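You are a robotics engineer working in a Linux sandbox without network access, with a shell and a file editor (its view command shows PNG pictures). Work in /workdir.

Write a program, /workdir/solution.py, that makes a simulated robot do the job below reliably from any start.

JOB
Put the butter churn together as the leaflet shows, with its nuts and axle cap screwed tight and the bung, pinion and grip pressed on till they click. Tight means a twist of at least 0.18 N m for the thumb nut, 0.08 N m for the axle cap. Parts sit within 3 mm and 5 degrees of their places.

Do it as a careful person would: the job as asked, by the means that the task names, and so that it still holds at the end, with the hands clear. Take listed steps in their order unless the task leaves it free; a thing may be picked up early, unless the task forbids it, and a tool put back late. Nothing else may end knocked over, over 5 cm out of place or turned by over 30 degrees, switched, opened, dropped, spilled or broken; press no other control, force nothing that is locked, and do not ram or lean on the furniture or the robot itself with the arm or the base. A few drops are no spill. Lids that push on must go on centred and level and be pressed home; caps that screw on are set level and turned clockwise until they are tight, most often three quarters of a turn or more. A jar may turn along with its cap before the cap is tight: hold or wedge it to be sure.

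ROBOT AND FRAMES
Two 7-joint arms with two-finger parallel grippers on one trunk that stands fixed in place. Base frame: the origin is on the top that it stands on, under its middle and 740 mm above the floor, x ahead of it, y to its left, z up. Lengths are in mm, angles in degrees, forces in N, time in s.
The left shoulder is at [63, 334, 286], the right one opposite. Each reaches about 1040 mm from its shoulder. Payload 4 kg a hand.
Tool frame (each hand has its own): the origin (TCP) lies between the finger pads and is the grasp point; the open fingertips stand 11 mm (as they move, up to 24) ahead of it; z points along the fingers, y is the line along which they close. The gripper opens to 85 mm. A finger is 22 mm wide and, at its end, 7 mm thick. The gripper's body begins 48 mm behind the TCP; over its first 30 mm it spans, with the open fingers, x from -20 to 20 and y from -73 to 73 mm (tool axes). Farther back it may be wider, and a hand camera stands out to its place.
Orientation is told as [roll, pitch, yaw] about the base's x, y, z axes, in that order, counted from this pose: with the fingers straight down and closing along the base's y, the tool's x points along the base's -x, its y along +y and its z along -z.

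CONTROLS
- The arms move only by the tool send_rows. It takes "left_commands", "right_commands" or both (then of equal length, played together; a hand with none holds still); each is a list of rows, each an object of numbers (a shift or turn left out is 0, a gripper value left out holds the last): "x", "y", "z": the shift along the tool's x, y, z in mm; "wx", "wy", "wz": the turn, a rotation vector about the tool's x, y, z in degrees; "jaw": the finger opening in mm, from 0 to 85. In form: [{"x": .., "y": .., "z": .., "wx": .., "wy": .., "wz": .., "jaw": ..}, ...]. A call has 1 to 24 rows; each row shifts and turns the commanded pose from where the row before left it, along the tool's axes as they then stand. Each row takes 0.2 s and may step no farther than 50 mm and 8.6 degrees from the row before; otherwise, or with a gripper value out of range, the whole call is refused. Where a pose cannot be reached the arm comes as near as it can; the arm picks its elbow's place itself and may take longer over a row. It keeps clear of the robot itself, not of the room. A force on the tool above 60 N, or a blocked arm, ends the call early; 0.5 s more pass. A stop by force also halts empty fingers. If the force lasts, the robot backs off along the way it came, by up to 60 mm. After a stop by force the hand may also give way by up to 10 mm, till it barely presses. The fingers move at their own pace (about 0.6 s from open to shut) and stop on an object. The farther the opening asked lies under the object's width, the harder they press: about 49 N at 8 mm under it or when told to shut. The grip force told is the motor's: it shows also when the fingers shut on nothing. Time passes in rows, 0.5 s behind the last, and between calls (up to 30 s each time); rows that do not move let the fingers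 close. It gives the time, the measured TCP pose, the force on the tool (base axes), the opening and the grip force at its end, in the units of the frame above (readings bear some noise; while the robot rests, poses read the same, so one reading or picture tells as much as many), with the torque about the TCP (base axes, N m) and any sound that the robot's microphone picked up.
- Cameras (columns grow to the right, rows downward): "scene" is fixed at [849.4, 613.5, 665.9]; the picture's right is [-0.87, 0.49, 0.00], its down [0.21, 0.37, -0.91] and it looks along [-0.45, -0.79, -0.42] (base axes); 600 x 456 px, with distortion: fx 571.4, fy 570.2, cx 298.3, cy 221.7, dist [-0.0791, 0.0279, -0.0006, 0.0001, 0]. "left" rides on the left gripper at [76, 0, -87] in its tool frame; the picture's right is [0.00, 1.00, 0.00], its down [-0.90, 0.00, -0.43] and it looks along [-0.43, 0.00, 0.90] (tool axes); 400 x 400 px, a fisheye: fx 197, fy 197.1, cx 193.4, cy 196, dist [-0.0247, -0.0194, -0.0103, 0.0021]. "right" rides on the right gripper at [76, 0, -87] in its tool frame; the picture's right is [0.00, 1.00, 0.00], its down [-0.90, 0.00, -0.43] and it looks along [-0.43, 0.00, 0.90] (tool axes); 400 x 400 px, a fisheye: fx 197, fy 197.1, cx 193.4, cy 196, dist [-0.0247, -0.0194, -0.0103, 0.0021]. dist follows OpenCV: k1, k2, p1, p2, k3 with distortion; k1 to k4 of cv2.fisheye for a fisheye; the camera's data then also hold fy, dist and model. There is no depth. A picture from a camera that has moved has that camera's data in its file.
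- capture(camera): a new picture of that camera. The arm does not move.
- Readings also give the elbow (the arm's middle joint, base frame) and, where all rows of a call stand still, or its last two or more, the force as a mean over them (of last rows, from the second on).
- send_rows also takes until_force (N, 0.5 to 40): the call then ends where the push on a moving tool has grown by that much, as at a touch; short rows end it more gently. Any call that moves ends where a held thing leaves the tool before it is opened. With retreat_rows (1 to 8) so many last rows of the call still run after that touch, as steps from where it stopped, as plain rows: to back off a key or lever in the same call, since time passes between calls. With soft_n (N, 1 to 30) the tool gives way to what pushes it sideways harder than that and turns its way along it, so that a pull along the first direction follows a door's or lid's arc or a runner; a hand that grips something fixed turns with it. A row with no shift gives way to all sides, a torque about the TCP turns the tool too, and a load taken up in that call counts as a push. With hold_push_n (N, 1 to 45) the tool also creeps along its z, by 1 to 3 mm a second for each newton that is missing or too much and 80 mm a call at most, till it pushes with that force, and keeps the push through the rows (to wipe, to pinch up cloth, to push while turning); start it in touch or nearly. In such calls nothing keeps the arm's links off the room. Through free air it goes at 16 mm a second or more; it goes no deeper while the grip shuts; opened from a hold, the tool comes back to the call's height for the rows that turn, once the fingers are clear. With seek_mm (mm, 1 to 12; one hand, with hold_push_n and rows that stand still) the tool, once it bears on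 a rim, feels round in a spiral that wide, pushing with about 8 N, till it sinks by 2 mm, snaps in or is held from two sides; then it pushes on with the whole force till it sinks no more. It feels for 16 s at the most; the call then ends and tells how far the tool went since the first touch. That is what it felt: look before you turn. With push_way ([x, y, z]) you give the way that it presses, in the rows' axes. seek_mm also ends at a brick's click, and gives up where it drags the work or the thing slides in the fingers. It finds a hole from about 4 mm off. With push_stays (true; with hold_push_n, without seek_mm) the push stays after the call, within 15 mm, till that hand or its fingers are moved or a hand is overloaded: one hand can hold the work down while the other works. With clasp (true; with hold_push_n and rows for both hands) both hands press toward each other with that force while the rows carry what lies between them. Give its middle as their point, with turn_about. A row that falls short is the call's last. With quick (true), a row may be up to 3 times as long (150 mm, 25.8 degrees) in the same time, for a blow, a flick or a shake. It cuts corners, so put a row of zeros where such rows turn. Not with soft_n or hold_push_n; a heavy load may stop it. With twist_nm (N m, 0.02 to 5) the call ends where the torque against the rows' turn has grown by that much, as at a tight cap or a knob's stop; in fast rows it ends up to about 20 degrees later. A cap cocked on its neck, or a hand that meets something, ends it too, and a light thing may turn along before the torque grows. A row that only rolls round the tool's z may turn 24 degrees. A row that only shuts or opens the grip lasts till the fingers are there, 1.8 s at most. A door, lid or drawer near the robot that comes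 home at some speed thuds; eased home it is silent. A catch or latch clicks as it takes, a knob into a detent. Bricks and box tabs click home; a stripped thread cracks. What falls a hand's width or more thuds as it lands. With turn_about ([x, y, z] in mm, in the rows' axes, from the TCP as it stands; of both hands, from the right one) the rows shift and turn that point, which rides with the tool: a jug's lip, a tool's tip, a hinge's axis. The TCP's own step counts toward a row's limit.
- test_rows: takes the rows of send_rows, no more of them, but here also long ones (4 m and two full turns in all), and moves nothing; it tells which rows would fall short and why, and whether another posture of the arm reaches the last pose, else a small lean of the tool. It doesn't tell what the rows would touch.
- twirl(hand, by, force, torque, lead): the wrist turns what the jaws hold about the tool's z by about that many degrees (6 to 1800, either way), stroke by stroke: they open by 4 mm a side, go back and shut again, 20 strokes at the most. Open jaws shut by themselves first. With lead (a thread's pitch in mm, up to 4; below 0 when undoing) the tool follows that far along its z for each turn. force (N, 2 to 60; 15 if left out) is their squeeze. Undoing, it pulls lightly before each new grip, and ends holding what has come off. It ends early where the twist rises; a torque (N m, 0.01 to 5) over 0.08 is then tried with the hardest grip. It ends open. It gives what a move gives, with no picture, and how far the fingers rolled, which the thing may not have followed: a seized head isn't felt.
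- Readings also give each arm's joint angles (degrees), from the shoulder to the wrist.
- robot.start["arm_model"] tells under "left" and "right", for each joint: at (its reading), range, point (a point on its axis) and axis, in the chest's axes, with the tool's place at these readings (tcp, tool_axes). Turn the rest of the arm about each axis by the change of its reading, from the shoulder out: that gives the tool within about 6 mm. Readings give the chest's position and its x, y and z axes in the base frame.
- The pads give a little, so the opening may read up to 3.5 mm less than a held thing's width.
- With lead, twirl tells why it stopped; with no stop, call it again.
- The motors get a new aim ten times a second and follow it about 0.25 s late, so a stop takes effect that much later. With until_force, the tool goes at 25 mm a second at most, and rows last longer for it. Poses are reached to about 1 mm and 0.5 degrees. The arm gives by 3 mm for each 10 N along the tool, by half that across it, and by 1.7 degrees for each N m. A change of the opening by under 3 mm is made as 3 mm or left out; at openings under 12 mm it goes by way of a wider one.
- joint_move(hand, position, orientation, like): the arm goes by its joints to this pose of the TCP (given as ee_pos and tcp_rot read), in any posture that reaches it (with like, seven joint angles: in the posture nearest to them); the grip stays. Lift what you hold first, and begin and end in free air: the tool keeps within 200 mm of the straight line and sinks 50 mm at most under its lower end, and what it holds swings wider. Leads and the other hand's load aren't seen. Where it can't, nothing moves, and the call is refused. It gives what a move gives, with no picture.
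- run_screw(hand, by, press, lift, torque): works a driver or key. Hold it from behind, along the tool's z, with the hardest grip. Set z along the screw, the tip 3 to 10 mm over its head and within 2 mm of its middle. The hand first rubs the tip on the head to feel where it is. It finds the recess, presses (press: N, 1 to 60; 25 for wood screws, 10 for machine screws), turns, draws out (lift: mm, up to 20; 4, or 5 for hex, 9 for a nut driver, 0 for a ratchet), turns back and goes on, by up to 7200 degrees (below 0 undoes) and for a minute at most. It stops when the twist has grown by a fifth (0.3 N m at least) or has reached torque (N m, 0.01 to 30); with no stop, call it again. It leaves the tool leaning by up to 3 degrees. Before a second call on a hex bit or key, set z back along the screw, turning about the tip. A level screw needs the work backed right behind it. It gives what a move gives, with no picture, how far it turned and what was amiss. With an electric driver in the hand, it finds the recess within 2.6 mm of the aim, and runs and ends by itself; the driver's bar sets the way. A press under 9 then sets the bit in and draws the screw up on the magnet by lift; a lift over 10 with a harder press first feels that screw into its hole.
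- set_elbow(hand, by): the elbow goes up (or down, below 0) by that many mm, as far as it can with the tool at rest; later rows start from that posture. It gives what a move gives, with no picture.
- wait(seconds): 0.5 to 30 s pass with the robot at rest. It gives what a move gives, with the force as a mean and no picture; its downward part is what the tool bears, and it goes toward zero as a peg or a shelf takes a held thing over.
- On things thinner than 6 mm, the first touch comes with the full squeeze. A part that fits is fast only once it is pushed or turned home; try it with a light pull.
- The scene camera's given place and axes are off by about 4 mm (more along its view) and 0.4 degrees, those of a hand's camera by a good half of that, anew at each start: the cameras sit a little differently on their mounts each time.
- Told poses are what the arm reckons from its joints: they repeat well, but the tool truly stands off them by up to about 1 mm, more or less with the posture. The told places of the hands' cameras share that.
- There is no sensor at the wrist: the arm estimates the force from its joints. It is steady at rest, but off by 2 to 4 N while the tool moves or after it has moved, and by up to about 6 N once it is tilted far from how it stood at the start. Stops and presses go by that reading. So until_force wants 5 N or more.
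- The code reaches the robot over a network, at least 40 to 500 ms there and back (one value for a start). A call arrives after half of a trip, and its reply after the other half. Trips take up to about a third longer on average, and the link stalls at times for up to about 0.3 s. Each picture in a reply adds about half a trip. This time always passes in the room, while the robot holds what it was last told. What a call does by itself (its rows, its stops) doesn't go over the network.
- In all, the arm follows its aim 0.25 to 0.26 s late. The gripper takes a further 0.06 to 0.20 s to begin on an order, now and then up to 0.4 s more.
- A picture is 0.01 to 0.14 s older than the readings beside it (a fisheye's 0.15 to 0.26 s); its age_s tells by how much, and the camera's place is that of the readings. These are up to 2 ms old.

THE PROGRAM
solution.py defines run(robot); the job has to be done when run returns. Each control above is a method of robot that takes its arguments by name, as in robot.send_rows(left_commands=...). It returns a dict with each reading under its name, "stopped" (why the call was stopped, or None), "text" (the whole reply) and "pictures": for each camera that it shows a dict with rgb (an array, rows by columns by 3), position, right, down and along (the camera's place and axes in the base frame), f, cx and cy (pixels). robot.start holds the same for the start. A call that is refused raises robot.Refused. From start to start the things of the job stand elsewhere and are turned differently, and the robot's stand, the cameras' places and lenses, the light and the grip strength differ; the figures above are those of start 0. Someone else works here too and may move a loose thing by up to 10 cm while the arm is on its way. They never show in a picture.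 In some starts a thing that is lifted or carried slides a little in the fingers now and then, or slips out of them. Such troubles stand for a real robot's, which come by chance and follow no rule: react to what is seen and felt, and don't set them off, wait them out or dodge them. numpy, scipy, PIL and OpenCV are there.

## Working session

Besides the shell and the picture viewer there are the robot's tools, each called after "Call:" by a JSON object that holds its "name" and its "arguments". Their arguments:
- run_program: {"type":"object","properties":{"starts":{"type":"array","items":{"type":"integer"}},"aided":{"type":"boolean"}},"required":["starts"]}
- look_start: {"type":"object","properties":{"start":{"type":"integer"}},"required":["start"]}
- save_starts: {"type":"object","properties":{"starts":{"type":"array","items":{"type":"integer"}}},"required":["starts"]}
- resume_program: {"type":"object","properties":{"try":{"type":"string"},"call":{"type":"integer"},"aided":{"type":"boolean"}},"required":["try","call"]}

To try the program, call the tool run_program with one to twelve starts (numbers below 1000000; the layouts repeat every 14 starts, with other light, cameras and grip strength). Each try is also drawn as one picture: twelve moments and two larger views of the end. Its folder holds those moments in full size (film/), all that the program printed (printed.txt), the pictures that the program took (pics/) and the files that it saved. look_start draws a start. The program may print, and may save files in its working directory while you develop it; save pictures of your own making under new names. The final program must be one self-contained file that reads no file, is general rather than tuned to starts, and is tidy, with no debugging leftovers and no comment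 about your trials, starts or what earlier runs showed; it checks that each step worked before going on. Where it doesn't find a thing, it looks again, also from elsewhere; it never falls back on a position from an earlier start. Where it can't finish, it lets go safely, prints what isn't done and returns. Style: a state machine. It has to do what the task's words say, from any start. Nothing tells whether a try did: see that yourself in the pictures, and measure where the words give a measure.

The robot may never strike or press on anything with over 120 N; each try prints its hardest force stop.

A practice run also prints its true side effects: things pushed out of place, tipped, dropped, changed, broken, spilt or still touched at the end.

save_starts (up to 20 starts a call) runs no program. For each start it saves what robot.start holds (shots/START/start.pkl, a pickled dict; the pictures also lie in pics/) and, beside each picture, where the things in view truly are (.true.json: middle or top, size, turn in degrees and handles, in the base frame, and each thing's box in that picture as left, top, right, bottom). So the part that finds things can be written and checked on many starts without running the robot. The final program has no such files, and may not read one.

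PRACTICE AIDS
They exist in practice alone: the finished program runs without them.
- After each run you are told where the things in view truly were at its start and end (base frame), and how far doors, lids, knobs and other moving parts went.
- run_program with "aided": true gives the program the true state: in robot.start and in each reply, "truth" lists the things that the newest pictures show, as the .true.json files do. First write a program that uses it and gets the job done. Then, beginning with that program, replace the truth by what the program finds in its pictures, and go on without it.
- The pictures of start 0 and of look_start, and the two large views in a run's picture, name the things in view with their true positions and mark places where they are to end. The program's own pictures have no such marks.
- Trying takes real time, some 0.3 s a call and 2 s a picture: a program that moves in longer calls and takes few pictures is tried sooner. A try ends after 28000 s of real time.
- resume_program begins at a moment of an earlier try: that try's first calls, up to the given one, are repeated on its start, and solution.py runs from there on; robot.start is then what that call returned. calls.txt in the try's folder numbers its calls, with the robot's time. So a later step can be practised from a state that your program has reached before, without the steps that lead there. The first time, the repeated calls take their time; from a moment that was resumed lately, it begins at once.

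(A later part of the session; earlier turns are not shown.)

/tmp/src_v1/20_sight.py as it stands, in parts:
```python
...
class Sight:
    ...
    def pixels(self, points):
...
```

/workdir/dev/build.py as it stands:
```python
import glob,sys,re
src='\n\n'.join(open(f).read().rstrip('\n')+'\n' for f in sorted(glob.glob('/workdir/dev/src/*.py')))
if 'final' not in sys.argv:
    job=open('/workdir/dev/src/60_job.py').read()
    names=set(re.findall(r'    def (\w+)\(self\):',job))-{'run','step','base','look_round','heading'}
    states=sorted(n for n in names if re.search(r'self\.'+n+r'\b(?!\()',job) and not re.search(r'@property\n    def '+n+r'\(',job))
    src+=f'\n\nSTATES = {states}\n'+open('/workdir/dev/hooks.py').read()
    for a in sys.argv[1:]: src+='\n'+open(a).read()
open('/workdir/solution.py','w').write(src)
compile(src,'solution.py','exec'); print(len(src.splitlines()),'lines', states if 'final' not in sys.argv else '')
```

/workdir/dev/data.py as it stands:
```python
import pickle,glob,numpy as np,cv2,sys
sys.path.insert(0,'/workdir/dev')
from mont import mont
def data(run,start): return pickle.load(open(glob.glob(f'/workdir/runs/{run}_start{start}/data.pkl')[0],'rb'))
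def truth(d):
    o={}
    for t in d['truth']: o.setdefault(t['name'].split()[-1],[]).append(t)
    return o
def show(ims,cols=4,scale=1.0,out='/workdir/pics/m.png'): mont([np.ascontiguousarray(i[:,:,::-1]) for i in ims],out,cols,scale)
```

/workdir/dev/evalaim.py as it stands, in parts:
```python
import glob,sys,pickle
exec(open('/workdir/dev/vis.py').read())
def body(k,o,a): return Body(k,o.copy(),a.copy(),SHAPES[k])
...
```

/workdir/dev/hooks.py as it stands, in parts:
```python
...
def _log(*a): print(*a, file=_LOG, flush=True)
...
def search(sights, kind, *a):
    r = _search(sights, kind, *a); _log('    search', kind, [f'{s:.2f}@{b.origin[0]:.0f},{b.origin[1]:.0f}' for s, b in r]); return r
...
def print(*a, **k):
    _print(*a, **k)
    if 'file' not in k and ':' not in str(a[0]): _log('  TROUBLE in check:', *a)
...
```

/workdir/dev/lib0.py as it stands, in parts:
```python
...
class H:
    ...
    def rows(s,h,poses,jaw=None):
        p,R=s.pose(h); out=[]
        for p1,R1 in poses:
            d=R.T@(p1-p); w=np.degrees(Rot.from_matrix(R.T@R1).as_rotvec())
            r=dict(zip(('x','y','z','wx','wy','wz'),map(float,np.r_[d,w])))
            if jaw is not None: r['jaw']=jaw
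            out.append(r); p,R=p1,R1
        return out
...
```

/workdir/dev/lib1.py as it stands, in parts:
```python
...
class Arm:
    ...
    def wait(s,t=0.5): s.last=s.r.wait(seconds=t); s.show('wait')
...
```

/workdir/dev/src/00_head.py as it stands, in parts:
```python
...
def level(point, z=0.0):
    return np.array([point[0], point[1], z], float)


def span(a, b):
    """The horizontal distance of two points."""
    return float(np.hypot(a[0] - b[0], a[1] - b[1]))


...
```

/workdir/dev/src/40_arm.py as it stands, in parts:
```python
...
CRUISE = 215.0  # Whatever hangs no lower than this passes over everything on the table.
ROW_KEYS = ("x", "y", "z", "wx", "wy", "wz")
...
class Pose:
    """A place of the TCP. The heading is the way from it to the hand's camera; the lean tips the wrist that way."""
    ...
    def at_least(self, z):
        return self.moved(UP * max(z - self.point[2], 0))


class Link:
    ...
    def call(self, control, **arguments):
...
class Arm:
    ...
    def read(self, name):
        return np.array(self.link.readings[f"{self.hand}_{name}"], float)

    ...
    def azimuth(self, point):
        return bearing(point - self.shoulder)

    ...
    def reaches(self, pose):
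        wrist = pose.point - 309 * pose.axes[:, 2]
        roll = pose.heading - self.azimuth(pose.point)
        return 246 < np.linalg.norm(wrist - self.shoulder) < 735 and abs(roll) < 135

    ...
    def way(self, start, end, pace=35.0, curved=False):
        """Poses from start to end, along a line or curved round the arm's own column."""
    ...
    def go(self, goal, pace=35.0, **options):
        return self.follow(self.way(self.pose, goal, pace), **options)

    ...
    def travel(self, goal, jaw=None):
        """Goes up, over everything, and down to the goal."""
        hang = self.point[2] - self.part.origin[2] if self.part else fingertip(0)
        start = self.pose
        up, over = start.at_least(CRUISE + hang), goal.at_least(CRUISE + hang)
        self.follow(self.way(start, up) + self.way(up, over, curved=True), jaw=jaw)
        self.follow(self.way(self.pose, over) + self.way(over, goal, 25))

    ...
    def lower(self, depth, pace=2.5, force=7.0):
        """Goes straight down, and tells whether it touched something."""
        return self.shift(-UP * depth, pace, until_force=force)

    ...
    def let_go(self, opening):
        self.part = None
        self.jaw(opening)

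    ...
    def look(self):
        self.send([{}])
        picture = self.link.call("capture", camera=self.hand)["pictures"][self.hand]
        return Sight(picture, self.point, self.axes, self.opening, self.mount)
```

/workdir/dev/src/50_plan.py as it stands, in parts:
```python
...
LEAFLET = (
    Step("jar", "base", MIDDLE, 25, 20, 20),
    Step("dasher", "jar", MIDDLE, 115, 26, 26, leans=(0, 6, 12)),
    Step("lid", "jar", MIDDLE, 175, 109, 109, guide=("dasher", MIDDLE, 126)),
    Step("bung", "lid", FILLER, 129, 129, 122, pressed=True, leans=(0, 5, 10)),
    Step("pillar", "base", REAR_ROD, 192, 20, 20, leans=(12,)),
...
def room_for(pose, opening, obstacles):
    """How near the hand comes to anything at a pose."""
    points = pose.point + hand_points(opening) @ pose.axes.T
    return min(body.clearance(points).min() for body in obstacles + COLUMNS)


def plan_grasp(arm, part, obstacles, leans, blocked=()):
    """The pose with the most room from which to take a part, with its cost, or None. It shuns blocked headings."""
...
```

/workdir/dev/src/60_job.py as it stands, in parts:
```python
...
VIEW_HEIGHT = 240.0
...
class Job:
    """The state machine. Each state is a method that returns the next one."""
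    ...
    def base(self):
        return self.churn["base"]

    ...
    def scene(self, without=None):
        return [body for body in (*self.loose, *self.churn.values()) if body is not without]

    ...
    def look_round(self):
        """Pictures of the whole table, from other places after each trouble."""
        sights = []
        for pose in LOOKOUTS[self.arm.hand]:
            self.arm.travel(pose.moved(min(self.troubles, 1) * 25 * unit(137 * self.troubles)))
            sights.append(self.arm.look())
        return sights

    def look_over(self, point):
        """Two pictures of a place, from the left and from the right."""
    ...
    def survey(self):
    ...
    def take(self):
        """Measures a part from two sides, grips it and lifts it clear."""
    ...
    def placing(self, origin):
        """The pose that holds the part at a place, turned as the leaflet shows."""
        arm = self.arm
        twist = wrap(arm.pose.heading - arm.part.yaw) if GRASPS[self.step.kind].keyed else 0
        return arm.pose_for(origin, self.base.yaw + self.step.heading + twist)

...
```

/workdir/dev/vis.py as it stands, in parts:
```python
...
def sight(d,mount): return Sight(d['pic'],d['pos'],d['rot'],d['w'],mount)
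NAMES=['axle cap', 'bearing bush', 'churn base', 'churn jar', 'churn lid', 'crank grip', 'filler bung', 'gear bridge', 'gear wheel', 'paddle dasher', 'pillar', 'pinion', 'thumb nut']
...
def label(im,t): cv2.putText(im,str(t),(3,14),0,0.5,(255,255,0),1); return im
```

```bash
cd /workdir && cat > dev/droptest.py <<'E'

def run(robot):
    import random
    j = _J[0] = Job(robot); arm = j.right
    rnd = random.Random(int(robot.start['pictures']['scene']['rgb'].sum()))
    def of(kind): return [t for t in _TRUTH[0] if t['name'] in _NAMES and t['name'].split()[-1] == kind]
    try:
        j.survey()
        for kind in ('grip', 'cap', 'nut', 'nut', 'pinion', 'bush', 'bung', 'lid', 'wheel', 'bridge', 'pillar', 'dasher', 'pillar'):
            j.steps = [s for s in LEAFLET if s.kind == kind][-1:]; j.troubles = 0
            parts = [p for p in j.loose if p.kind == kind]
            if not parts: continue
            j.part = parts[0]
            j.clearing = not plan_grasp(arm, j.part, j.scene(j.part), j.step.leans)
            try:
                j.take()
                before = [np.array(t['centre']) for t in of(kind) if span(t['centre'], j.part.origin) > 25]
                goal = j.placing(level(j.base.origin, 200)); hang = arm.point[2] - arm.part.origin[2]
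                start = arm.pose; up, over = start.at_least(CRUISE + hang), goal.at_least(CRUISE + hang)
                poses = arm.way(start, up) + arm.way(up, over, curved=True)
                k = rnd.randint(3, 8); rows, point, axes = [], arm.point, arm.axes
                for i, pose in enumerate(poses[:k + 2]):
                    step = np.r_[(pose.point - point) @ axes, Rotation.from_matrix(axes.T @ pose.axes).as_rotvec(degrees=True)]
                    rows.append({**dict(zip(ROW_KEYS, step.tolist())), **({'jaw': arm.width + 7} if i >= k - 1 else {})})
                    point, axes = pose.point, pose.axes
                arm.part = None
                j.link.call('send_rows', right_commands=rows)
                arm.go(arm.pose.at_least(VIEW_HEIGHT), 20)
                robot.wait(seconds=2)
                _TRUTH[0] = robot.capture(camera='scene')['truth']
                seen = of(kind)
                _STATE[0] = 'dropped'; arm.look(); seen += of(kind)
                seen = [t for t in seen if all(span(t['centre'], b) > 3 for b in before)]
                seen.sort(key=lambda t: (t['tilt'] == 0, span(t['centre'], j.part.origin)))
                t = seen[0]
                _log('DROP', kind, 'k', k, 'from', j.part.origin, '|', f"{t['centre']} z{t['foot_top_z']} yaw {t['yaw']} tilt {t['tilt']};")
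                if t['tilt'] > 3 and t['centre'][2] > 0:
                    point = level(t['centre'])
                    _STATE[0] = 'high'; j.look_over(point)
                    _STATE[0] = 'low'
                    for heading in (arm.azimuth(point) + 45, arm.azimuth(point) - 45):
                        for z in range(70, 241, 10):
                            pose = Pose(level(point, max(z, t['foot_top_z'][1] + 45)), heading)
                            if arm.reaches(pose) and room_for(pose, 60, j.scene()) > 15: break
                        arm.travel(pose.at_least(VIEW_HEIGHT), jaw=60); arm.lower(arm.point[2] - pose.point[2], 5, 10); arm.look()
            except Exception as e:
                _log('DROP', kind, 'failed', repr(e)); arm.let_go(40); arm.go(arm.pose.at_least(VIEW_HEIGHT), 20)
        _STATE[0] = 'round'; j.look_round()
    finally:
        _pk.dump(_REC, open('data.pkl', 'wb'))
E
python3 dev/build.py dev/droptest.py
```

```text
1496 lines ['aim', 'carry', 'check', 'find', 'finish', 'insert', 'make_room', 'next_step', 'press', 'press_on_top', 'pull_base', 'recover', 'regrip', 'release', 'screw', 'set_aside', 'survey', 'take', 'thread_jar']
```

Call:
{"name": "run_program", "arguments": {"starts": [1], "aided": true}}

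```text
start 1: the program ran to its end; ended at 584 s after 379 calls; force stops 0; side effects: churn knob on the floor; churn pinion was dropped, not set down; churn lid was dropped, not set down; churn nut1 was dropped, not set down; churn wheel was dropped, not set down; picture: runs/025_start1/film.png
truly, at the start (base frame, mm): churn base middle [209.0, -387.0, 96.0], turned 93.0 degrees; churn jar middle [110.0, -191.0, 48.0], turned 95.0 degrees; paddle dasher middle [86.0, -553.0, 85.0], turned 121.0 degrees; churn lid middle [245.0, -103.0, 13.0], turned 88.0 degrees; pillar middle [33.0, -700.0, 70.0], turned 76.0 degrees; pillar middle [46.0, -650.0, 70.0], turned 76.0 degrees; pillar middle [59.0, -599.0, 70.0], turned 76.0 degrees; gear bridge middle [362.0, -648.0, 10.0], turned 96.0 degrees; bearing bush middle [80.0, -685.0, 20.0], turned 76.0 degrees; gear wheel middle [295.0, -230.0, 12.0], turned 90.0 degrees; filler bung middle [93.0, -635.0, 20.0], turned 76.0 degrees; thumb nut middle [336.0, -489.0, 7.0], turned 79.0 degrees; thumb nut middle [364.0, -332.0, 7.0], turned 104.0 degrees; pinion middle [418.0, -427.0, 12.0], turned 89.0 degrees; axle cap middle [412.0, -359.0, 10.0], turned 76.0 degrees; crank grip middle [395.0, -216.0, 20.0], turned 104.0 degrees
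truly, at the end (base frame, mm): churn base middle [209.0, -387.0, 96.0], turned 93.0 degrees; churn jar middle [110.0, -191.0, 48.0], turned 95.0 degrees; paddle dasher middle [86.0, -552.0, 85.0], turned 113.0 degrees; churn lid middle [266.0, -139.0, 13.0], turned 92.0 degrees; pillar middle [189.0, -643.0, 9.0], turned -109.0 degrees; pillar middle [144.0, -591.0, 60.0], turned 128.0 degrees; pillar middle [59.0, -599.0, 70.0], turned 76.0 degrees; gear bridge middle [360.0, -649.0, 10.0], turned 95.0 degrees; bearing bush middle [79.0, -655.0, 19.0], turned -67.0 degrees; gear wheel middle [298.0, -250.0, 12.0], turned 87.0 degrees; filler bung middle [93.0, -635.0, 20.0], turned 76.0 degrees; thumb nut middle [335.0, -488.0, 7.0], turned 58.0 degrees; thumb nut middle [362.0, -332.0, 7.0], turned 106.0 degrees; pinion middle [424.0, -433.0, 12.0], turned 96.0 degrees; axle cap middle [342.0, -377.0, 10.0], turned 56.0 degrees; crank grip middle [477.0, -433.0, -731.0], turned 179.0 degrees
```

```bash
cd /workdir; grep DROP runs/025_start1/log.txt
```

```text
DROP grip k 5 from [ 394.7 -215.7   25.2] | [477.0, -433.0, -731.0] z[-747.0, -715.0] yaw 179.0 tilt 82;
DROP cap k 8 from [ 411.1 -359.5   25.3] | [342.0, -377.0, 10.0] z[0.0, 19.0] yaw 56.0 tilt 0;
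DROP nut k 5 from [ 362.9 -331.4   25.8] | [362.0, -332.0, 7.0] z[0.0, 14.0] yaw 106.0 tilt 0;
DROP nut k 3 from [ 335.2 -488.9   25. ] | [335.0, -488.0, 7.0] z[0.0, 14.0] yaw 58.0 tilt 0;
DROP pinion k 5 from [ 417.3 -427.4   24.9] | [424.0, -433.0, 12.0] z[0.0, 23.0] yaw 96.0 tilt 0;
DROP bush k 5 from [  79.4 -684.3   35.5] | [80.0, -655.0, 19.0] z[10.0, 28.0] yaw -67.0 tilt 180;
DROP bung failed Trouble('the hand met something over the bung')
DROP lid k 8 from [ 243.9 -104.2   25.3] | [270.0, -155.0, 21.0] z[-6.0, 47.0] yaw 90.0 tilt 12;
DROP wheel k 7 from [ 294.5 -231.6   25.3] | [298.0, -250.0, 12.0] z[0.0, 24.0] yaw 87.0 tilt 0;
DROP bridge k 4 from [ 375.6 -646.1   25.4] | [360.0, -649.0, 10.0] z[0.0, 19.0] yaw 95.0 tilt 0;
DROP pillar k 8 from [  45.1 -648.7   55.3] | [144.0, -591.0, 60.0] z[0.0, 120.0] yaw 128.0 tilt 0;
DROP dasher k 4 from [  86.  -552.3   35. ] | [86.0, -552.0, 85.0] z[10.0, 159.0] yaw 113.0 tilt 0;
DROP pillar k 7 from [  32.5 -698.1   55.1] | [189.0, -643.0, 9.0] z[-3.0, 20.0] yaw -109.0 tilt 90;
```

Call:
{"name": "run_program", "arguments": {"starts": [2,3,4,5,6,8], "aided": true}}

```text
start 2: the program ran to its end; ended at 569 s after 367 calls; force stops 0; side effects: churn bung on the floor; picture: runs/026_start2/film.png
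truly, at the start (base frame, mm): churn base middle [210.0, -395.0, 96.0], turned 90.0 degrees; churn jar middle [93.0, -204.0, 48.0], turned 63.0 degrees; paddle dasher middle [132.0, -561.0, 85.0], turned 111.0 degrees; churn lid middle [246.0, -104.0, 13.0], turned 93.0 degrees; pillar middle [55.0, -698.0, 70.0], turned 66.0 degrees; pillar middle [76.0, -650.0, 70.0], turned 66.0 degrees; pillar middle [97.0, -603.0, 70.0], turned 66.0 degrees; gear bridge middle [295.0, -607.0, 10.0], turned 79.0 degrees; bearing bush middle [104.0, -691.0, 20.0], turned 66.0 degrees; gear wheel middle [246.0, -236.0, 12.0], turned 84.0 degrees; filler bung middle [125.0, -643.0, 20.0], turned 66.0 degrees; thumb nut middle [361.0, -487.0, 7.0], turned 80.0 degrees; thumb nut middle [381.0, -417.0, 7.0], turned 91.0 degrees; pinion middle [350.0, -361.0, 12.0], turned 111.0 degrees; axle cap middle [424.0, -318.0, 10.0], turned 129.0 degrees; crank grip middle [371.0, -218.0, 20.0], turned 77.0 degrees
truly, at the end (base frame, mm): churn base middle [210.0, -395.0, 96.0], turned 90.0 degrees; churn jar middle [93.0, -204.0, 48.0], turned 63.0 degrees; paddle dasher middle [132.0, -561.0, 85.0], turned 116.0 degrees; churn lid middle [240.0, -110.0, 13.0], turned 92.0 degrees; pillar middle [73.0, -698.0, 19.0], turned 143.0 degrees; pillar middle [76.0, -650.0, 70.0], turned 66.0 degrees; pillar middle [136.0, -683.0, 20.0], turned -172.0 degrees; gear bridge middle [294.0, -607.0, 10.0], turned 80.0 degrees; bearing bush middle [156.0, -651.0, 9.0], turned 68.0 degrees; gear wheel middle [249.0, -241.0, 12.0], turned 84.0 degrees; filler bung middle [-88.0, -925.0, -730.0], turned 179.0 degrees; thumb nut middle [365.0, -487.0, 7.0], turned 64.0 degrees; thumb nut middle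 [405.0, -428.0, 7.0], turned 49.0 degrees; pinion middle [437.0, -389.0, 12.0], turned 54.0 degrees; axle cap middle [431.0, -429.0, 10.0], turned 142.0 degrees; crank grip middle [370.0, -215.0, 20.0], turned 65.0 degrees

start 3: the program ran to its end; ended at 653 s after 431 calls; force stops 0; side effects: churn bridge was dropped, not set down; churn dasher was dropped, not set down; churn nut0 was dropped, not set down; churn nut1 was dropped, not set down; picture: runs/026_start3/film.png
truly, at the start (base frame, mm): churn base middle [227.0, -389.0, 96.0], turned 85.0 degrees; churn jar middle [170.0, -225.0, 48.0], turned 86.0 degrees; paddle dasher middle [53.0, -500.0, 85.0], turned 134.0 degrees; churn lid middle [185.0, -96.0, 13.0], turned 70.0 degrees; pillar middle [36.0, -656.0, 70.0], turned 89.0 degrees; pillar middle [37.0, -604.0, 70.0], turned 89.0 degrees; pillar middle [37.0, -552.0, 70.0], turned 89.0 degrees; gear bridge middle [270.0, -645.0, 10.0], turned 124.0 degrees; bearing bush middle [79.0, -630.0, 20.0], turned 89.0 degrees; gear wheel middle [295.0, -230.0, 12.0], turned 90.0 degrees; filler bung middle [79.0, -578.0, 20.0], turned 89.0 degrees; thumb nut middle [418.0, -383.0, 7.0], turned 67.0 degrees; thumb nut middle [387.0, -501.0, 7.0], turned 120.0 degrees; pinion middle [346.0, -320.0, 12.0], turned 88.0 degrees; axle cap middle [391.0, -246.0, 10.0], turned 70.0 degrees; crank grip middle [328.0, -111.0, 20.0], turned 125.0 degrees
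truly, at the end (base frame, mm): churn base middle [227.0, -389.0, 96.0], turned 85.0 degrees; churn jar middle [170.0, -225.0, 48.0], turned 86.0 degrees; paddle dasher middle [242.0, -494.0, 21.0], turned -85.0 degrees; churn lid middle [184.0, -97.0, 13.0], turned 70.0 degrees; pillar middle [36.0, -655.0, 70.0], turned 75.0 degrees; pillar middle [37.0, -604.0, 70.0], turned 82.0 degrees; pillar middle [37.0, -551.0, 70.0], turned 89.0 degrees; gear bridge middle [271.0, -636.0, 10.0], turned 118.0 degrees; bearing bush middle [47.0, -630.0, 19.0], turned 76.0 degrees; gear wheel middle [317.0, -215.0, 12.0], turned 88.0 degrees; filler bung middle [130.0, -596.0, 9.0], turned -121.0 degrees; thumb nut middle [329.0, -388.0, 7.0], turned 104.0 degrees; thumb nut middle [361.0, -476.0, 7.0], turned 120.0 degrees; pinion middle [348.0, -338.0, 12.0], turned 88.0 degrees; axle cap middle [395.0, -216.0, 10.0], turned -81.0 degrees; crank grip middle [323.0, -109.0, 9.0], turned 118.0 degrees

start 4: the program ran to its end; ended at 876 s after 463 calls; force stops 0; side effects: churn nut0 was dropped, not set down; churn nut1 was dropped, not set down; churn pinion was dropped, not set down; churn dasher was dropped, not set down; churn wheel was dropped, not set down; churn bridge was dropped, not set down; picture: runs/026_start4/film.png
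truly, at the start (base frame, mm): churn base middle [209.0, -391.0, 96.0], turned 91.0 degrees; churn jar middle [119.0, -204.0, 48.0], turned 84.0 degrees; paddle dasher middle [54.0, -551.0, 85.0], turned 159.0 degrees; churn lid middle [283.0, -103.0, 13.0], turned 73.0 degrees; pillar middle [103.0, -700.0, 70.0], turned 114.0 degrees; pillar middle [82.0, -652.0, 70.0], turned 114.0 degrees; pillar middle [61.0, -604.0, 70.0], turned 114.0 degrees; gear bridge middle [365.0, -643.0, 10.0], turned 97.0 degrees; bearing bush middle [131.0, -659.0, 20.0], turned 114.0 degrees; gear wheel middle [258.0, -236.0, 12.0], turned 92.0 degrees; filler bung middle [110.0, -611.0, 20.0], turned 114.0 degrees; thumb nut middle [322.0, -515.0, 7.0], turned 103.0 degrees; thumb nut middle [374.0, -432.0, 7.0], turned 67.0 degrees; pinion middle [382.0, -364.0, 12.0], turned 108.0 degrees; axle cap middle [400.0, -239.0, 10.0], turned 101.0 degrees; crank grip middle [391.0, -143.0, 20.0], turned 89.0 degrees
truly, at the end (base frame, mm): churn base middle [209.0, -391.0, 96.0], turned 91.0 degrees; churn jar middle [119.0, -204.0, 48.0], turned 84.0 degrees; paddle dasher middle [53.0, -551.0, 85.0], turned 167.0 degrees; churn lid middle [315.0, -76.0, 13.0], turned 93.0 degrees; pillar middle [100.0, -700.0, 70.0], turned 114.0 degrees; pillar middle [235.0, -578.0, 9.0], turned 104.0 degrees; pillar middle [104.0, -587.0, 70.0], turned 146.0 degrees; gear bridge middle [361.0, -646.0, 10.0], turned 95.0 degrees; bearing bush middle [185.0, -652.0, 9.0], turned 68.0 degrees; gear wheel middle [306.0, -157.0, 9.0], turned -154.0 degrees; filler bung middle [78.0, -615.0, 19.0], turned 111.0 degrees; thumb nut middle [278.0, -439.0, 27.0], turned 102.0 degrees; thumb nut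 middle [371.0, -433.0, 7.0], turned 59.0 degrees; pinion middle [354.0, -354.0, 14.0], turned 60.0 degrees; axle cap middle [430.0, -230.0, 10.0], turned 175.0 degrees; crank grip middle [394.0, -148.0, 9.0], turned 47.0 degrees

start 5: the program ran to its end; ended at 462 s after 335 calls; force stops 0; side effects: churn pillar0 on the floor; churn wheel was dropped, not set down; churn nut1 was dropped, not set down; churn nut0 was dropped, not set down; churn pinion was dropped, not set down; churn bridge was dropped, not set down; picture: runs/026_start5/film.png
truly, at the start (base frame, mm): churn base middle [210.0, -395.0, 96.0], turned 90.0 degrees; churn jar middle [81.0, -206.0, 48.0], turned 87.0 degrees; paddle dasher middle [109.0, -558.0, 85.0], turned 122.0 degrees; churn lid middle [215.0, -98.0, 13.0], turned 100.0 degrees; pillar middle [61.0, -707.0, 70.0], turned 77.0 degrees; pillar middle [72.0, -656.0, 70.0], turned 77.0 degrees; pillar middle [84.0, -605.0, 70.0], turned 77.0 degrees; gear bridge middle [262.0, -644.0, 10.0], turned 95.0 degrees; bearing bush middle [108.0, -690.0, 20.0], turned 77.0 degrees; gear wheel middle [288.0, -233.0, 12.0], turned 93.0 degrees; filler bung middle [119.0, -640.0, 20.0], turned 77.0 degrees; thumb nut middle [322.0, -525.0, 7.0], turned 87.0 degrees; thumb nut middle [326.0, -356.0, 7.0], turned 64.0 degrees; pinion middle [427.0, -414.0, 12.0], turned 83.0 degrees; axle cap middle [417.0, -327.0, 10.0], turned 103.0 degrees; crank grip middle [369.0, -252.0, 20.0], turned 78.0 degrees
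truly, at the end (base frame, mm):

start 6: the program ran to its end; ended at 777 s after 439 calls; force stops 0; side effects: churn dasher was dropped, not set down; churn bridge was dropped, not set down; churn nut1 was dropped, not set down; churn lid was dropped, not set down; churn pinion was dropped, not set down; churn nut0 was dropped, not set down; picture: runs/026_start6/film.png
truly, at the start (base frame, mm): churn base middle [203.0, -387.0, 96.0], turned 94.0 degrees; churn jar middle [80.0, -207.0, 48.0], turned 91.0 degrees; paddle dasher middle [112.0, -563.0, 85.0], turned 136.0 degrees; churn lid middle [175.0, -83.0, 13.0], turned 82.0 degrees; pillar middle [99.0, -719.0, 70.0], turned 91.0 degrees; pillar middle [99.0, -667.0, 70.0], turned 91.0 degrees; pillar middle [98.0, -615.0, 70.0], turned 91.0 degrees; gear bridge middle [287.0, -650.0, 10.0], turned 66.0 degrees; bearing bush middle [141.0, -692.0, 20.0], turned 91.0 degrees; gear wheel middle [295.0, -230.0, 12.0], turned 90.0 degrees; filler bung middle [140.0, -640.0, 20.0], turned 91.0 degrees; thumb nut middle [407.0, -475.0, 7.0], turned 120.0 degrees; thumb nut middle [237.0, -512.0, 7.0], turned 98.0 degrees; pinion middle [369.0, -356.0, 12.0], turned 86.0 degrees; axle cap middle [432.0, -306.0, 10.0], turned 87.0 degrees; crank grip middle [435.0, -234.0, 20.0], turned 100.0 degrees
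truly, at the end (base frame, mm): churn base middle [203.0, -387.0, 96.0], turned 94.0 degrees; churn jar middle [80.0, -207.0, 48.0], turned 91.0 degrees; paddle dasher middle [264.0, -520.0, 23.0], turned -23.0 degrees; churn lid middle [161.0, -87.0, 13.0], turned 73.0 degrees; pillar middle [225.0, -631.0, 9.0], turned 123.0 degrees; pillar middle [98.0, -667.0, 70.0], turned 91.0 degrees; pillar middle [97.0, -615.0, 70.0], turned 144.0 degrees; gear bridge middle [283.0, -568.0, 10.0], turned 74.0 degrees; bearing bush middle [194.0, -688.0, 9.0], turned 94.0 degrees; gear wheel middle [295.0, -231.0, 12.0], turned 90.0 degrees; filler bung middle [167.0, -540.0, 10.0], turned 127.0 degrees; thumb nut middle [404.0, -472.0, 7.0], turned 99.0 degrees; thumb nut middle [58.0, -483.0, 7.0], turned 7.0 degrees; pinion middle [384.0, -309.0, 14.0], turned -135.0 degrees; axle cap middle [435.0, -317.0, 10.0], turned 75.0 degrees; crank grip middle [441.0, -222.0, 9.0], turned 78.0 degrees

start 8: the program ran to its end; ended at 690 s after 417 calls; force stops 0; side effects: churn dome on the floor; churn lid was dropped, not set down; churn wheel was dropped, not set down; churn nut1 was dropped, not set down; churn pinion was dropped, not set down; picture: runs/026_start8/film.png
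truly, at the start (base frame, mm): churn base middle [210.0, -345.0, 96.0], turned 90.0 degrees; churn jar middle [83.0, -178.0, 48.0], turned 67.0 degrees; paddle dasher middle [142.0, -494.0, 85.0], turned 142.0 degrees; churn lid middle [153.0, -41.0, 13.0], turned 98.0 degrees; pillar middle [145.0, -650.0, 70.0], turned 97.0 degrees; pillar middle [139.0, -599.0, 70.0], turned 97.0 degrees; pillar middle [133.0, -547.0, 70.0], turned 97.0 degrees; gear bridge middle [298.0, -611.0, 10.0], turned 82.0 degrees; bearing bush middle [184.0, -620.0, 20.0], turned 97.0 degrees; gear wheel middle [275.0, -187.0, 12.0], turned 93.0 degrees; filler bung middle [178.0, -568.0, 20.0], turned 97.0 degrees; thumb nut middle [323.0, -477.0, 7.0], turned 95.0 degrees; thumb nut middle [336.0, -287.0, 7.0], turned 58.0 degrees; pinion middle [400.0, -279.0, 12.0], turned 111.0 degrees; axle cap middle [378.0, -225.0, 10.0], turned 85.0 degrees; crank grip middle [307.0, -68.0, 20.0], turned 56.0 degrees
truly, at the end (base frame, mm): churn base middle [210.0, -345.0, 96.0], turned 90.0 degrees; churn jar middle [83.0, -178.0, 48.0], turned 67.0 degrees; paddle dasher middle [133.0, -399.0, 21.0], turned -144.0 degrees; churn lid middle [153.0, -41.0, 13.0], turned 97.0 degrees; pillar middle [276.0, -583.0, 24.0], turned 96.0 degrees; pillar middle [210.0, -521.0, 60.0], turned 158.0 degrees; pillar middle [132.0, -547.0, 70.0], turned 96.0 degrees; gear bridge middle [294.0, -609.0, 10.0], turned 80.0 degrees; bearing bush middle [215.0, -618.0, 10.0], turned 162.0 degrees; gear wheel middle [275.0, -185.0, 12.0], turned 94.0 degrees; thumb nut middle [321.0, -477.0, 7.0], turned 107.0 degrees; thumb nut middle [334.0, -284.0, 7.0], turned 36.0 degrees; pinion middle [468.0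, -336.0, 12.0], turned 151.0 degrees; axle cap middle [885.0, -135.0, -728.0], turned -118.0 degrees; crank grip middle [301.0, -59.0, 9.0], turned 153.0 degrees; loop handle middle [350.0, 54.0, 82.0], turned 90.0 degrees
```

```bash
cd /workdir; grep -h DROP runs/02[56]_start*/log.txt | sed 's/from.*|//' | sort -k2,2 -k4,4n | cut -c6-120
```

```text
bridge failed IndexError('list index out of range')
bridge failed Trouble('the bridge slipped out of the fingers')
bridge k 3  [294.0, -609.0, 10.0] z[0.0, 19.0] yaw 80.0 tilt 0;
bridge k 4  [360.0, -649.0, 10.0] z[0.0, 19.0] yaw 95.0 tilt 0;
bridge k 6  [361.0, -646.0, 10.0] z[0.0, 19.0] yaw 95.0 tilt 0;
bridge k 7  [271.0, -636.0, 10.0] z[0.0, 19.0] yaw 118.0 tilt 0;
bridge k 8  [282.0, -567.0, 10.0] z[0.0, 19.0] yaw 73.0 tilt 0;
bung failed IndexError('list index out of range')
bung failed Trouble('the hand met something over the bung')
bung k 4  [79.0, -615.0, 19.0] z[10.0, 27.0] yaw 111.0 tilt 180;
bung k 5  [167.0, -540.0, 10.0] z[-3.0, 23.0] yaw 127.0 tilt 90;
bung k 5  [222.0, -581.0, 10.0] z[-6.0, 25.0] yaw 127.0 tilt 62;
bung k 7  [-75.0, -924.0, -730.0] z[-747.0, -714.0] yaw 163.0 tilt 62;
bung k 7  [130.0, -596.0, 9.0] z[0.0, 17.0] yaw -121.0 tilt 180;
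bush failed IndexError('list index out of range')
bush k 3  [47.0, -630.0, 19.0] z[10.0, 28.0] yaw 76.0 tilt 180;
bush k 5  [80.0, -655.0, 19.0] z[10.0, 28.0] yaw -67.0 tilt 180;
bush k 7  [194.0, -688.0, 9.0] z[0.0, 18.0] yaw 94.0 tilt 180;
bush k 8  [156.0, -651.0, 9.0] z[0.0, 18.0] yaw 68.0 tilt 0;
bush k 8  [185.0, -652.0, 9.0] z[-7.0, 25.0] yaw 68.0 tilt 68;
bush k 8  [222.0, -608.0, 10.0] z[-4.0, 25.0] yaw -145.0 tilt 90;
cap k 3  [411.0, -328.0, 10.0] z[0.0, 19.0] yaw 116.0 tilt 0;
cap k 3  [435.0, -317.0, 10.0] z[0.0, 19.0] yaw 75.0 tilt 0;
cap k 4  [395.0, -216.0, 10.0] z[0.0, 19.0] yaw -81.0 tilt 180;
cap k 6  [436.0, -409.0, 10.0] z[0.0, 19.0] yaw 142.0 tilt 0;
cap k 6  [861.0, -179.0, -728.0] z[-744.0, -712.0] yaw 62.0 tilt 90;
cap k 7  [430.0, -230.0, 10.0] z[0.0, 19.0] yaw 175.0 tilt 180;
cap k 8  [342.0, -377.0, 10.0] z[0.0, 19.0] yaw 56.0 tilt 0;
dasher failed IndexError('list index out of range')
dasher k 3  [132.0, -561.0, 85.0] z[10.0, 159.0] yaw 116.0 tilt 0;
dasher k 3  [133.0, -399.0, 21.0] z[-44.0, 86.0] yaw -144.0 tilt 103;
dasher k 4  [86.0, -552.0, 85.0] z[10.0, 159.0] yaw 113.0 tilt 0;
dasher k 5  [53.0, -551.0, 85.0] z[10.0, 159.0] yaw 167.0 tilt 0;
dasher k 8  [242.0, -494.0, 21.0] z[-44.0, 86.0] yaw -85.0 tilt 103;
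dasher k 8  [264.0, -520.0, 23.0] z[-41.0, 87.0] yaw -23.0 tilt 105;
grip k 3  [369.0, -253.0, 20.0] z[0.0, 40.0] yaw 96.0 tilt 0;
grip k 3  [370.0, -215.0, 20.0] z[0.0, 40.0] yaw 65.0 tilt 0;
grip k 4  [394.0, -148.0, 9.0] z[-7.0, 26.0] yaw 47.0 tilt 84;
grip k 5  [323.0, -109.0, 9.0] z[-7.0, 25.0] yaw 118.0 tilt 82;
grip k 5  [477.0, -433.0, -731.0] z[-747.0, -715.0] yaw 179.0 tilt 82;
grip k 6  [301.0, -59.0, 9.0] z[-7.0, 25.0] yaw 153.0 tilt 82;
grip k 6  [441.0, -222.0, 9.0] z[-3.0, 22.0] yaw 78.0 tilt 84;
lid failed IndexError('list index out of range')
lid k 3  [184.0, -97.0, 13.0] z[0.0, 25.0] yaw 70.0 tilt 0;
lid k 4  [161.0, -87.0, 13.0] z[0.0, 25.0] yaw 73.0 tilt 0;
lid k 4  [240.0, -110.0, 13.0] z[0.0, 25.0] yaw 92.0 tilt 0;
lid k 6  [153.0, -41.0, 13.0] z[0.0, 25.0] yaw 97.0 tilt 0;
lid k 7  [300.0, -140.0, 13.0] z[0.0, 25.0] yaw 76.0 tilt 0;
lid k 8  [270.0, -155.0, 21.0] z[-6.0, 47.0] yaw 90.0 tilt 12;
nut failed IndexError('list index out of range')
nut failed IndexError('list index out of range')
nut k 3  [321.0, -477.0, 7.0] z[0.0, 14.0] yaw 107.0 tilt 0;
nut k 3  [335.0, -488.0, 7.0] z[0.0, 14.0] yaw 58.0 tilt 0;
nut k 3  [405.0, -428.0, 7.0] z[0.0, 14.0] yaw 49.0 tilt 180;
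nut k 4  [334.0, -284.0, 7.0] z[0.0, 14.0] yaw 36.0 tilt 0;
nut k 4  [365.0, -487.0, 7.0] z[0.0, 14.0] yaw 64.0 tilt 0;
nut k 4  [404.0, -472.0, 7.0] z[0.0, 14.0] yaw 99.0 tilt 0;
nut k 5  [362.0, -332.0, 7.0] z[0.0, 14.0] yaw 106.0 tilt 0;
nut k 5  [371.0, -433.0, 7.0] z[0.0, 14.0] yaw 59.0 tilt 0;
nut k 6  [329.0, -388.0, 7.0] z[0.0, 14.0] yaw 104.0 tilt 180;
nut k 7  [361.0, -476.0, 7.0] z[0.0, 14.0] yaw 120.0 tilt 0;
nut k 7  [58.0, -483.0, 7.0] z[0.0, 14.0] yaw 7.0 tilt 0;
nut k 8  [278.0, -439.0, 27.0] z[20.0, 34.0] yaw 102.0 tilt 0;
pillar failed IndexError('list index out of range')
pillar failed IndexError('list index out of range')
pillar k 3  [136.0, -683.0, 20.0] z[-3.0, 43.0] yaw -172.0 tilt 101;
pillar k 3  [97.0, -615.0, 70.0] z[10.0, 130.0] yaw 144.0 tilt 1;
pillar k 4  [36.0, -655.0, 70.0] z[10.0, 130.0] yaw 75.0 tilt 1;
pillar k 5  [37.0, -604.0, 70.0] z[10.0, 130.0] yaw 82.0 tilt 0;
pillar k 6  [104.0, -587.0, 70.0] z[10.0, 130.0] yaw 146.0 tilt 0;
pillar k 6  [225.0, -631.0, 9.0] z[-4.0, 21.0] yaw 123.0 tilt 90;
pillar k 7  [189.0, -643.0, 9.0] z[-3.0, 20.0] yaw -109.0 tilt 90;
pillar k 7  [276.0, -583.0, 24.0] z[8.0, 40.0] yaw 96.0 tilt 95;
pillar k 7  [73.0, -698.0, 19.0] z[7.0, 30.0] yaw 143.0 tilt 90;
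pillar k 8  [144.0, -591.0, 60.0] z[0.0, 120.0] yaw 128.0 tilt 0;
pillar k 8  [210.0, -521.0, 60.0] z[0.0, 120.0] yaw 158.0 tilt 0;
pillar k 8  [235.0, -578.0, 9.0] z[-4.0, 21.0] yaw 104.0 tilt 90;
pinion failed IndexError('list index out of range')
pinion k 4  [348.0, -338.0, 12.0] z[0.0, 23.0] yaw 88.0 tilt 0;
pinion k 4  [468.0, -336.0, 12.0] z[0.0, 23.0] yaw 151.0 tilt 0;
pinion k 5  [384.0, -309.0, 14.0] z[-10.0, 38.0] yaw -135.0 tilt 123;
pinion k 5  [424.0, -433.0, 12.0] z[0.0, 23.0] yaw 96.0 tilt 0;
pinion k 7  [354.0, -354.0, 14.0] z[-11.0, 38.0] yaw 60.0 tilt 123;
pinion k 8  [437.0, -389.0, 12.0] z[0.0, 23.0] yaw 54.0 tilt 0;
wheel failed IndexError('list index out of range')
wheel k 3  [249.0, -241.0, 12.0] z[0.0, 24.0] yaw 84.0 tilt 0;
wheel k 3  [295.0, -231.0, 12.0] z[0.0, 24.0] yaw 90.0 tilt 0;
wheel k 3  [317.0, -215.0, 12.0] z[0.0, 24.0] yaw 88.0 tilt 0;
wheel k 4  [275.0, -185.0, 12.0] z[0.0, 24.0] yaw 94.0 tilt 0;
wheel k 7  [298.0, -250.0, 12.0] z[0.0, 24.0] yaw 87.0 tilt 0;
wheel k 8  [306.0, -157.0, 9.0] z[-20.0, 37.0] yaw -154.0 tilt 166;
```

```bash
cd /workdir && cat > dev/falls.py <<'E'
exec(open('/workdir/dev/vis.py').read())
import re
def cases():
    out=[]
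    for run,start in [('025',1)]+[('026',s) for s in (2,3,4,5,6,8)]:
        D=data(run,start); drops=[l for l in open(f'/workdir/runs/{run}_start{start}/log.txt') if l.startswith('DROP') and '|' in l]
        drops=[l for l in drops if int(re.search(r'tilt (\d+)',l)[1])>3 and '-7' not in l.split('|')[1].split(']')[0].split(',')[2]]
        idx=[i for i,d in enumerate(D) if d['tag']=='high' and D[i-1]['tag']=='dropped']
        for i in idx:
            k=D[i]['kind']; ds=[d for d in D[i:i+4] if d['tag'] in('high','low')]
            ts=[t for t in ds[-1]['truth'] if t['name'] in NAMES and t['name'].split()[-1]==k and t['tilt']>3]
            if not ts: continue
            t=min(ts,key=lambda t:span(t['centre'],ds[-1]['pos']))
            out.append(dict(run=run,start=start,kind=k,t=t,recs=ds,D=D,i=i))
    return out
def crop(s,p,half,size=200):
    c=s.pixels(np.array(p,float)); k=size/(2*half); M=np.array([[k,0,size/2-k*c[0]],[0,k,size/2-k*c[1]]])
    return cv2.warpAffine(s.picture['rgb'],M,(size,size),flags=cv2.INTER_CUBIC)
E
cat > /tmp/a.py <<'E'
exec(open('/workdir/dev/falls.py').read())
C=sorted([c for c in cases() if c['kind'] not in('pillar','dasher','lid','wheel')],key=lambda c:c['kind'])
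ims=[]
for c in C:
    for d in c['recs'][2:]:
        ims.append(label(crop(sight(d,d['mount']),c['t']['centre'],32,170),f"{c['start']}{c['kind']} {c['t']['tilt']}"))
show(ims,8); print(len(C))
E
python3 /tmp/a.py; grep -h "TROUBLE" runs/0{18,19,20,22}_start*/log.txt | grep -i "slip\|left the" | sort | uniq -c; ls -d runs/0{18,19,20,22}_start* | wc -l
```

```text
19
      1   TROUBLE in carry: the dasher slipped out of the fingers
      1   TROUBLE in carry: the pillar slipped out of the fingers
      1   TROUBLE in carry: the pinion slipped out of the fingers
      2   TROUBLE in set_aside: the wheel slipped out of the fingers
      1   TROUBLE in take: the jar slipped out of the fingers
      1   TROUBLE in take: the lid slipped out of the fingers
      3   TROUBLE in take: the wheel slipped out of the fingers
37
```

View /workdir/pics/m.png

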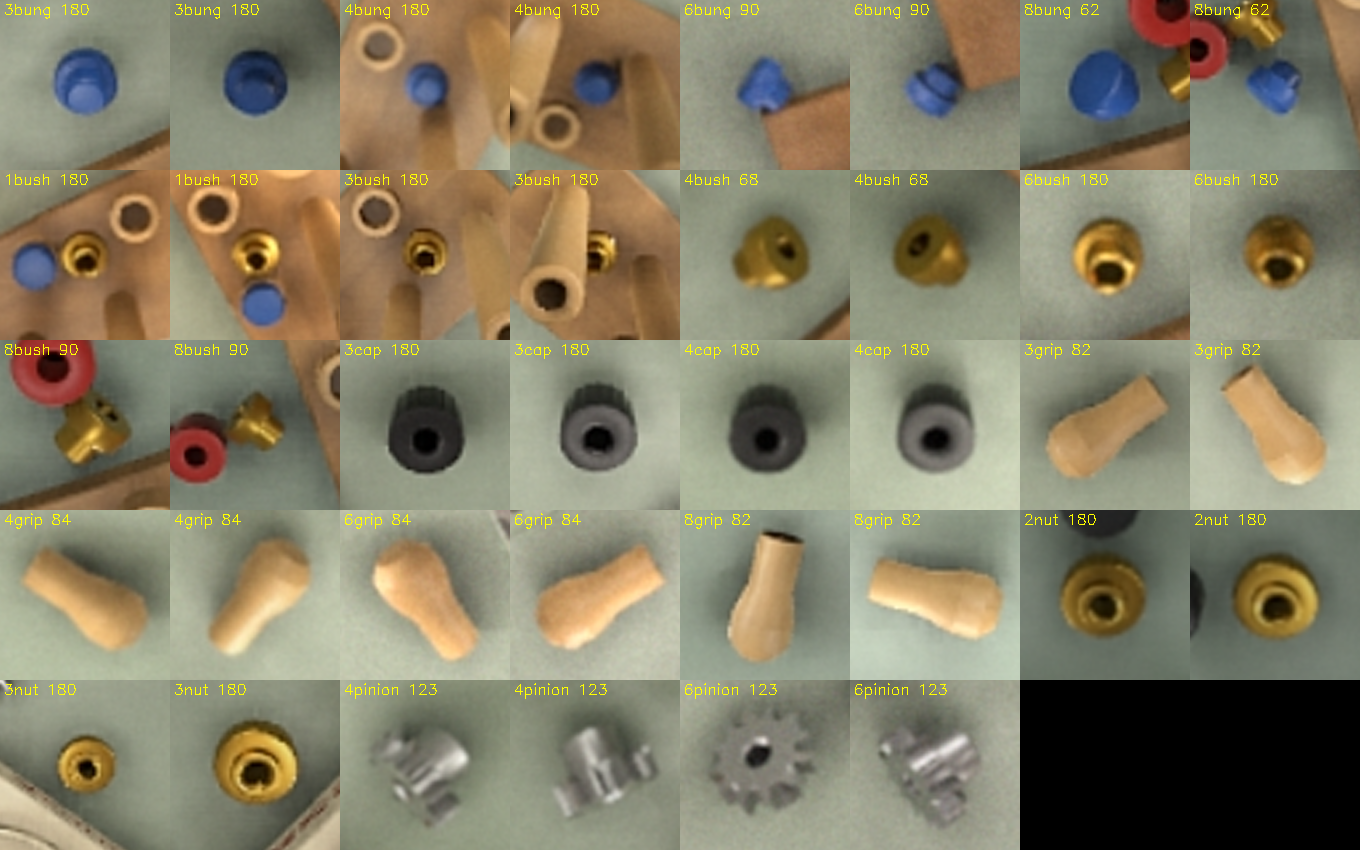

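```bash
cd /workdir && cat > /tmp/a.py <<'E'
exec(open('/workdir/dev/falls.py').read())
C=sorted([c for c in cases() if c['kind'] in('pillar','dasher','lid','wheel')],key=lambda c:c['kind'])
ims=[]
for c in C:
    for d in c['recs'][1:3]:
        ims.append(label(crop(sight(d,d['mount']),c['t']['centre'],70 if d['tag']=='high' else 110,260),f"{c['start']}{c['kind']} {c['t']['tilt']} z{c['t']['centre'][2]}"))
show(ims,6); print(len(C))
E
python3 /tmp/a.py
```

```text
11
```

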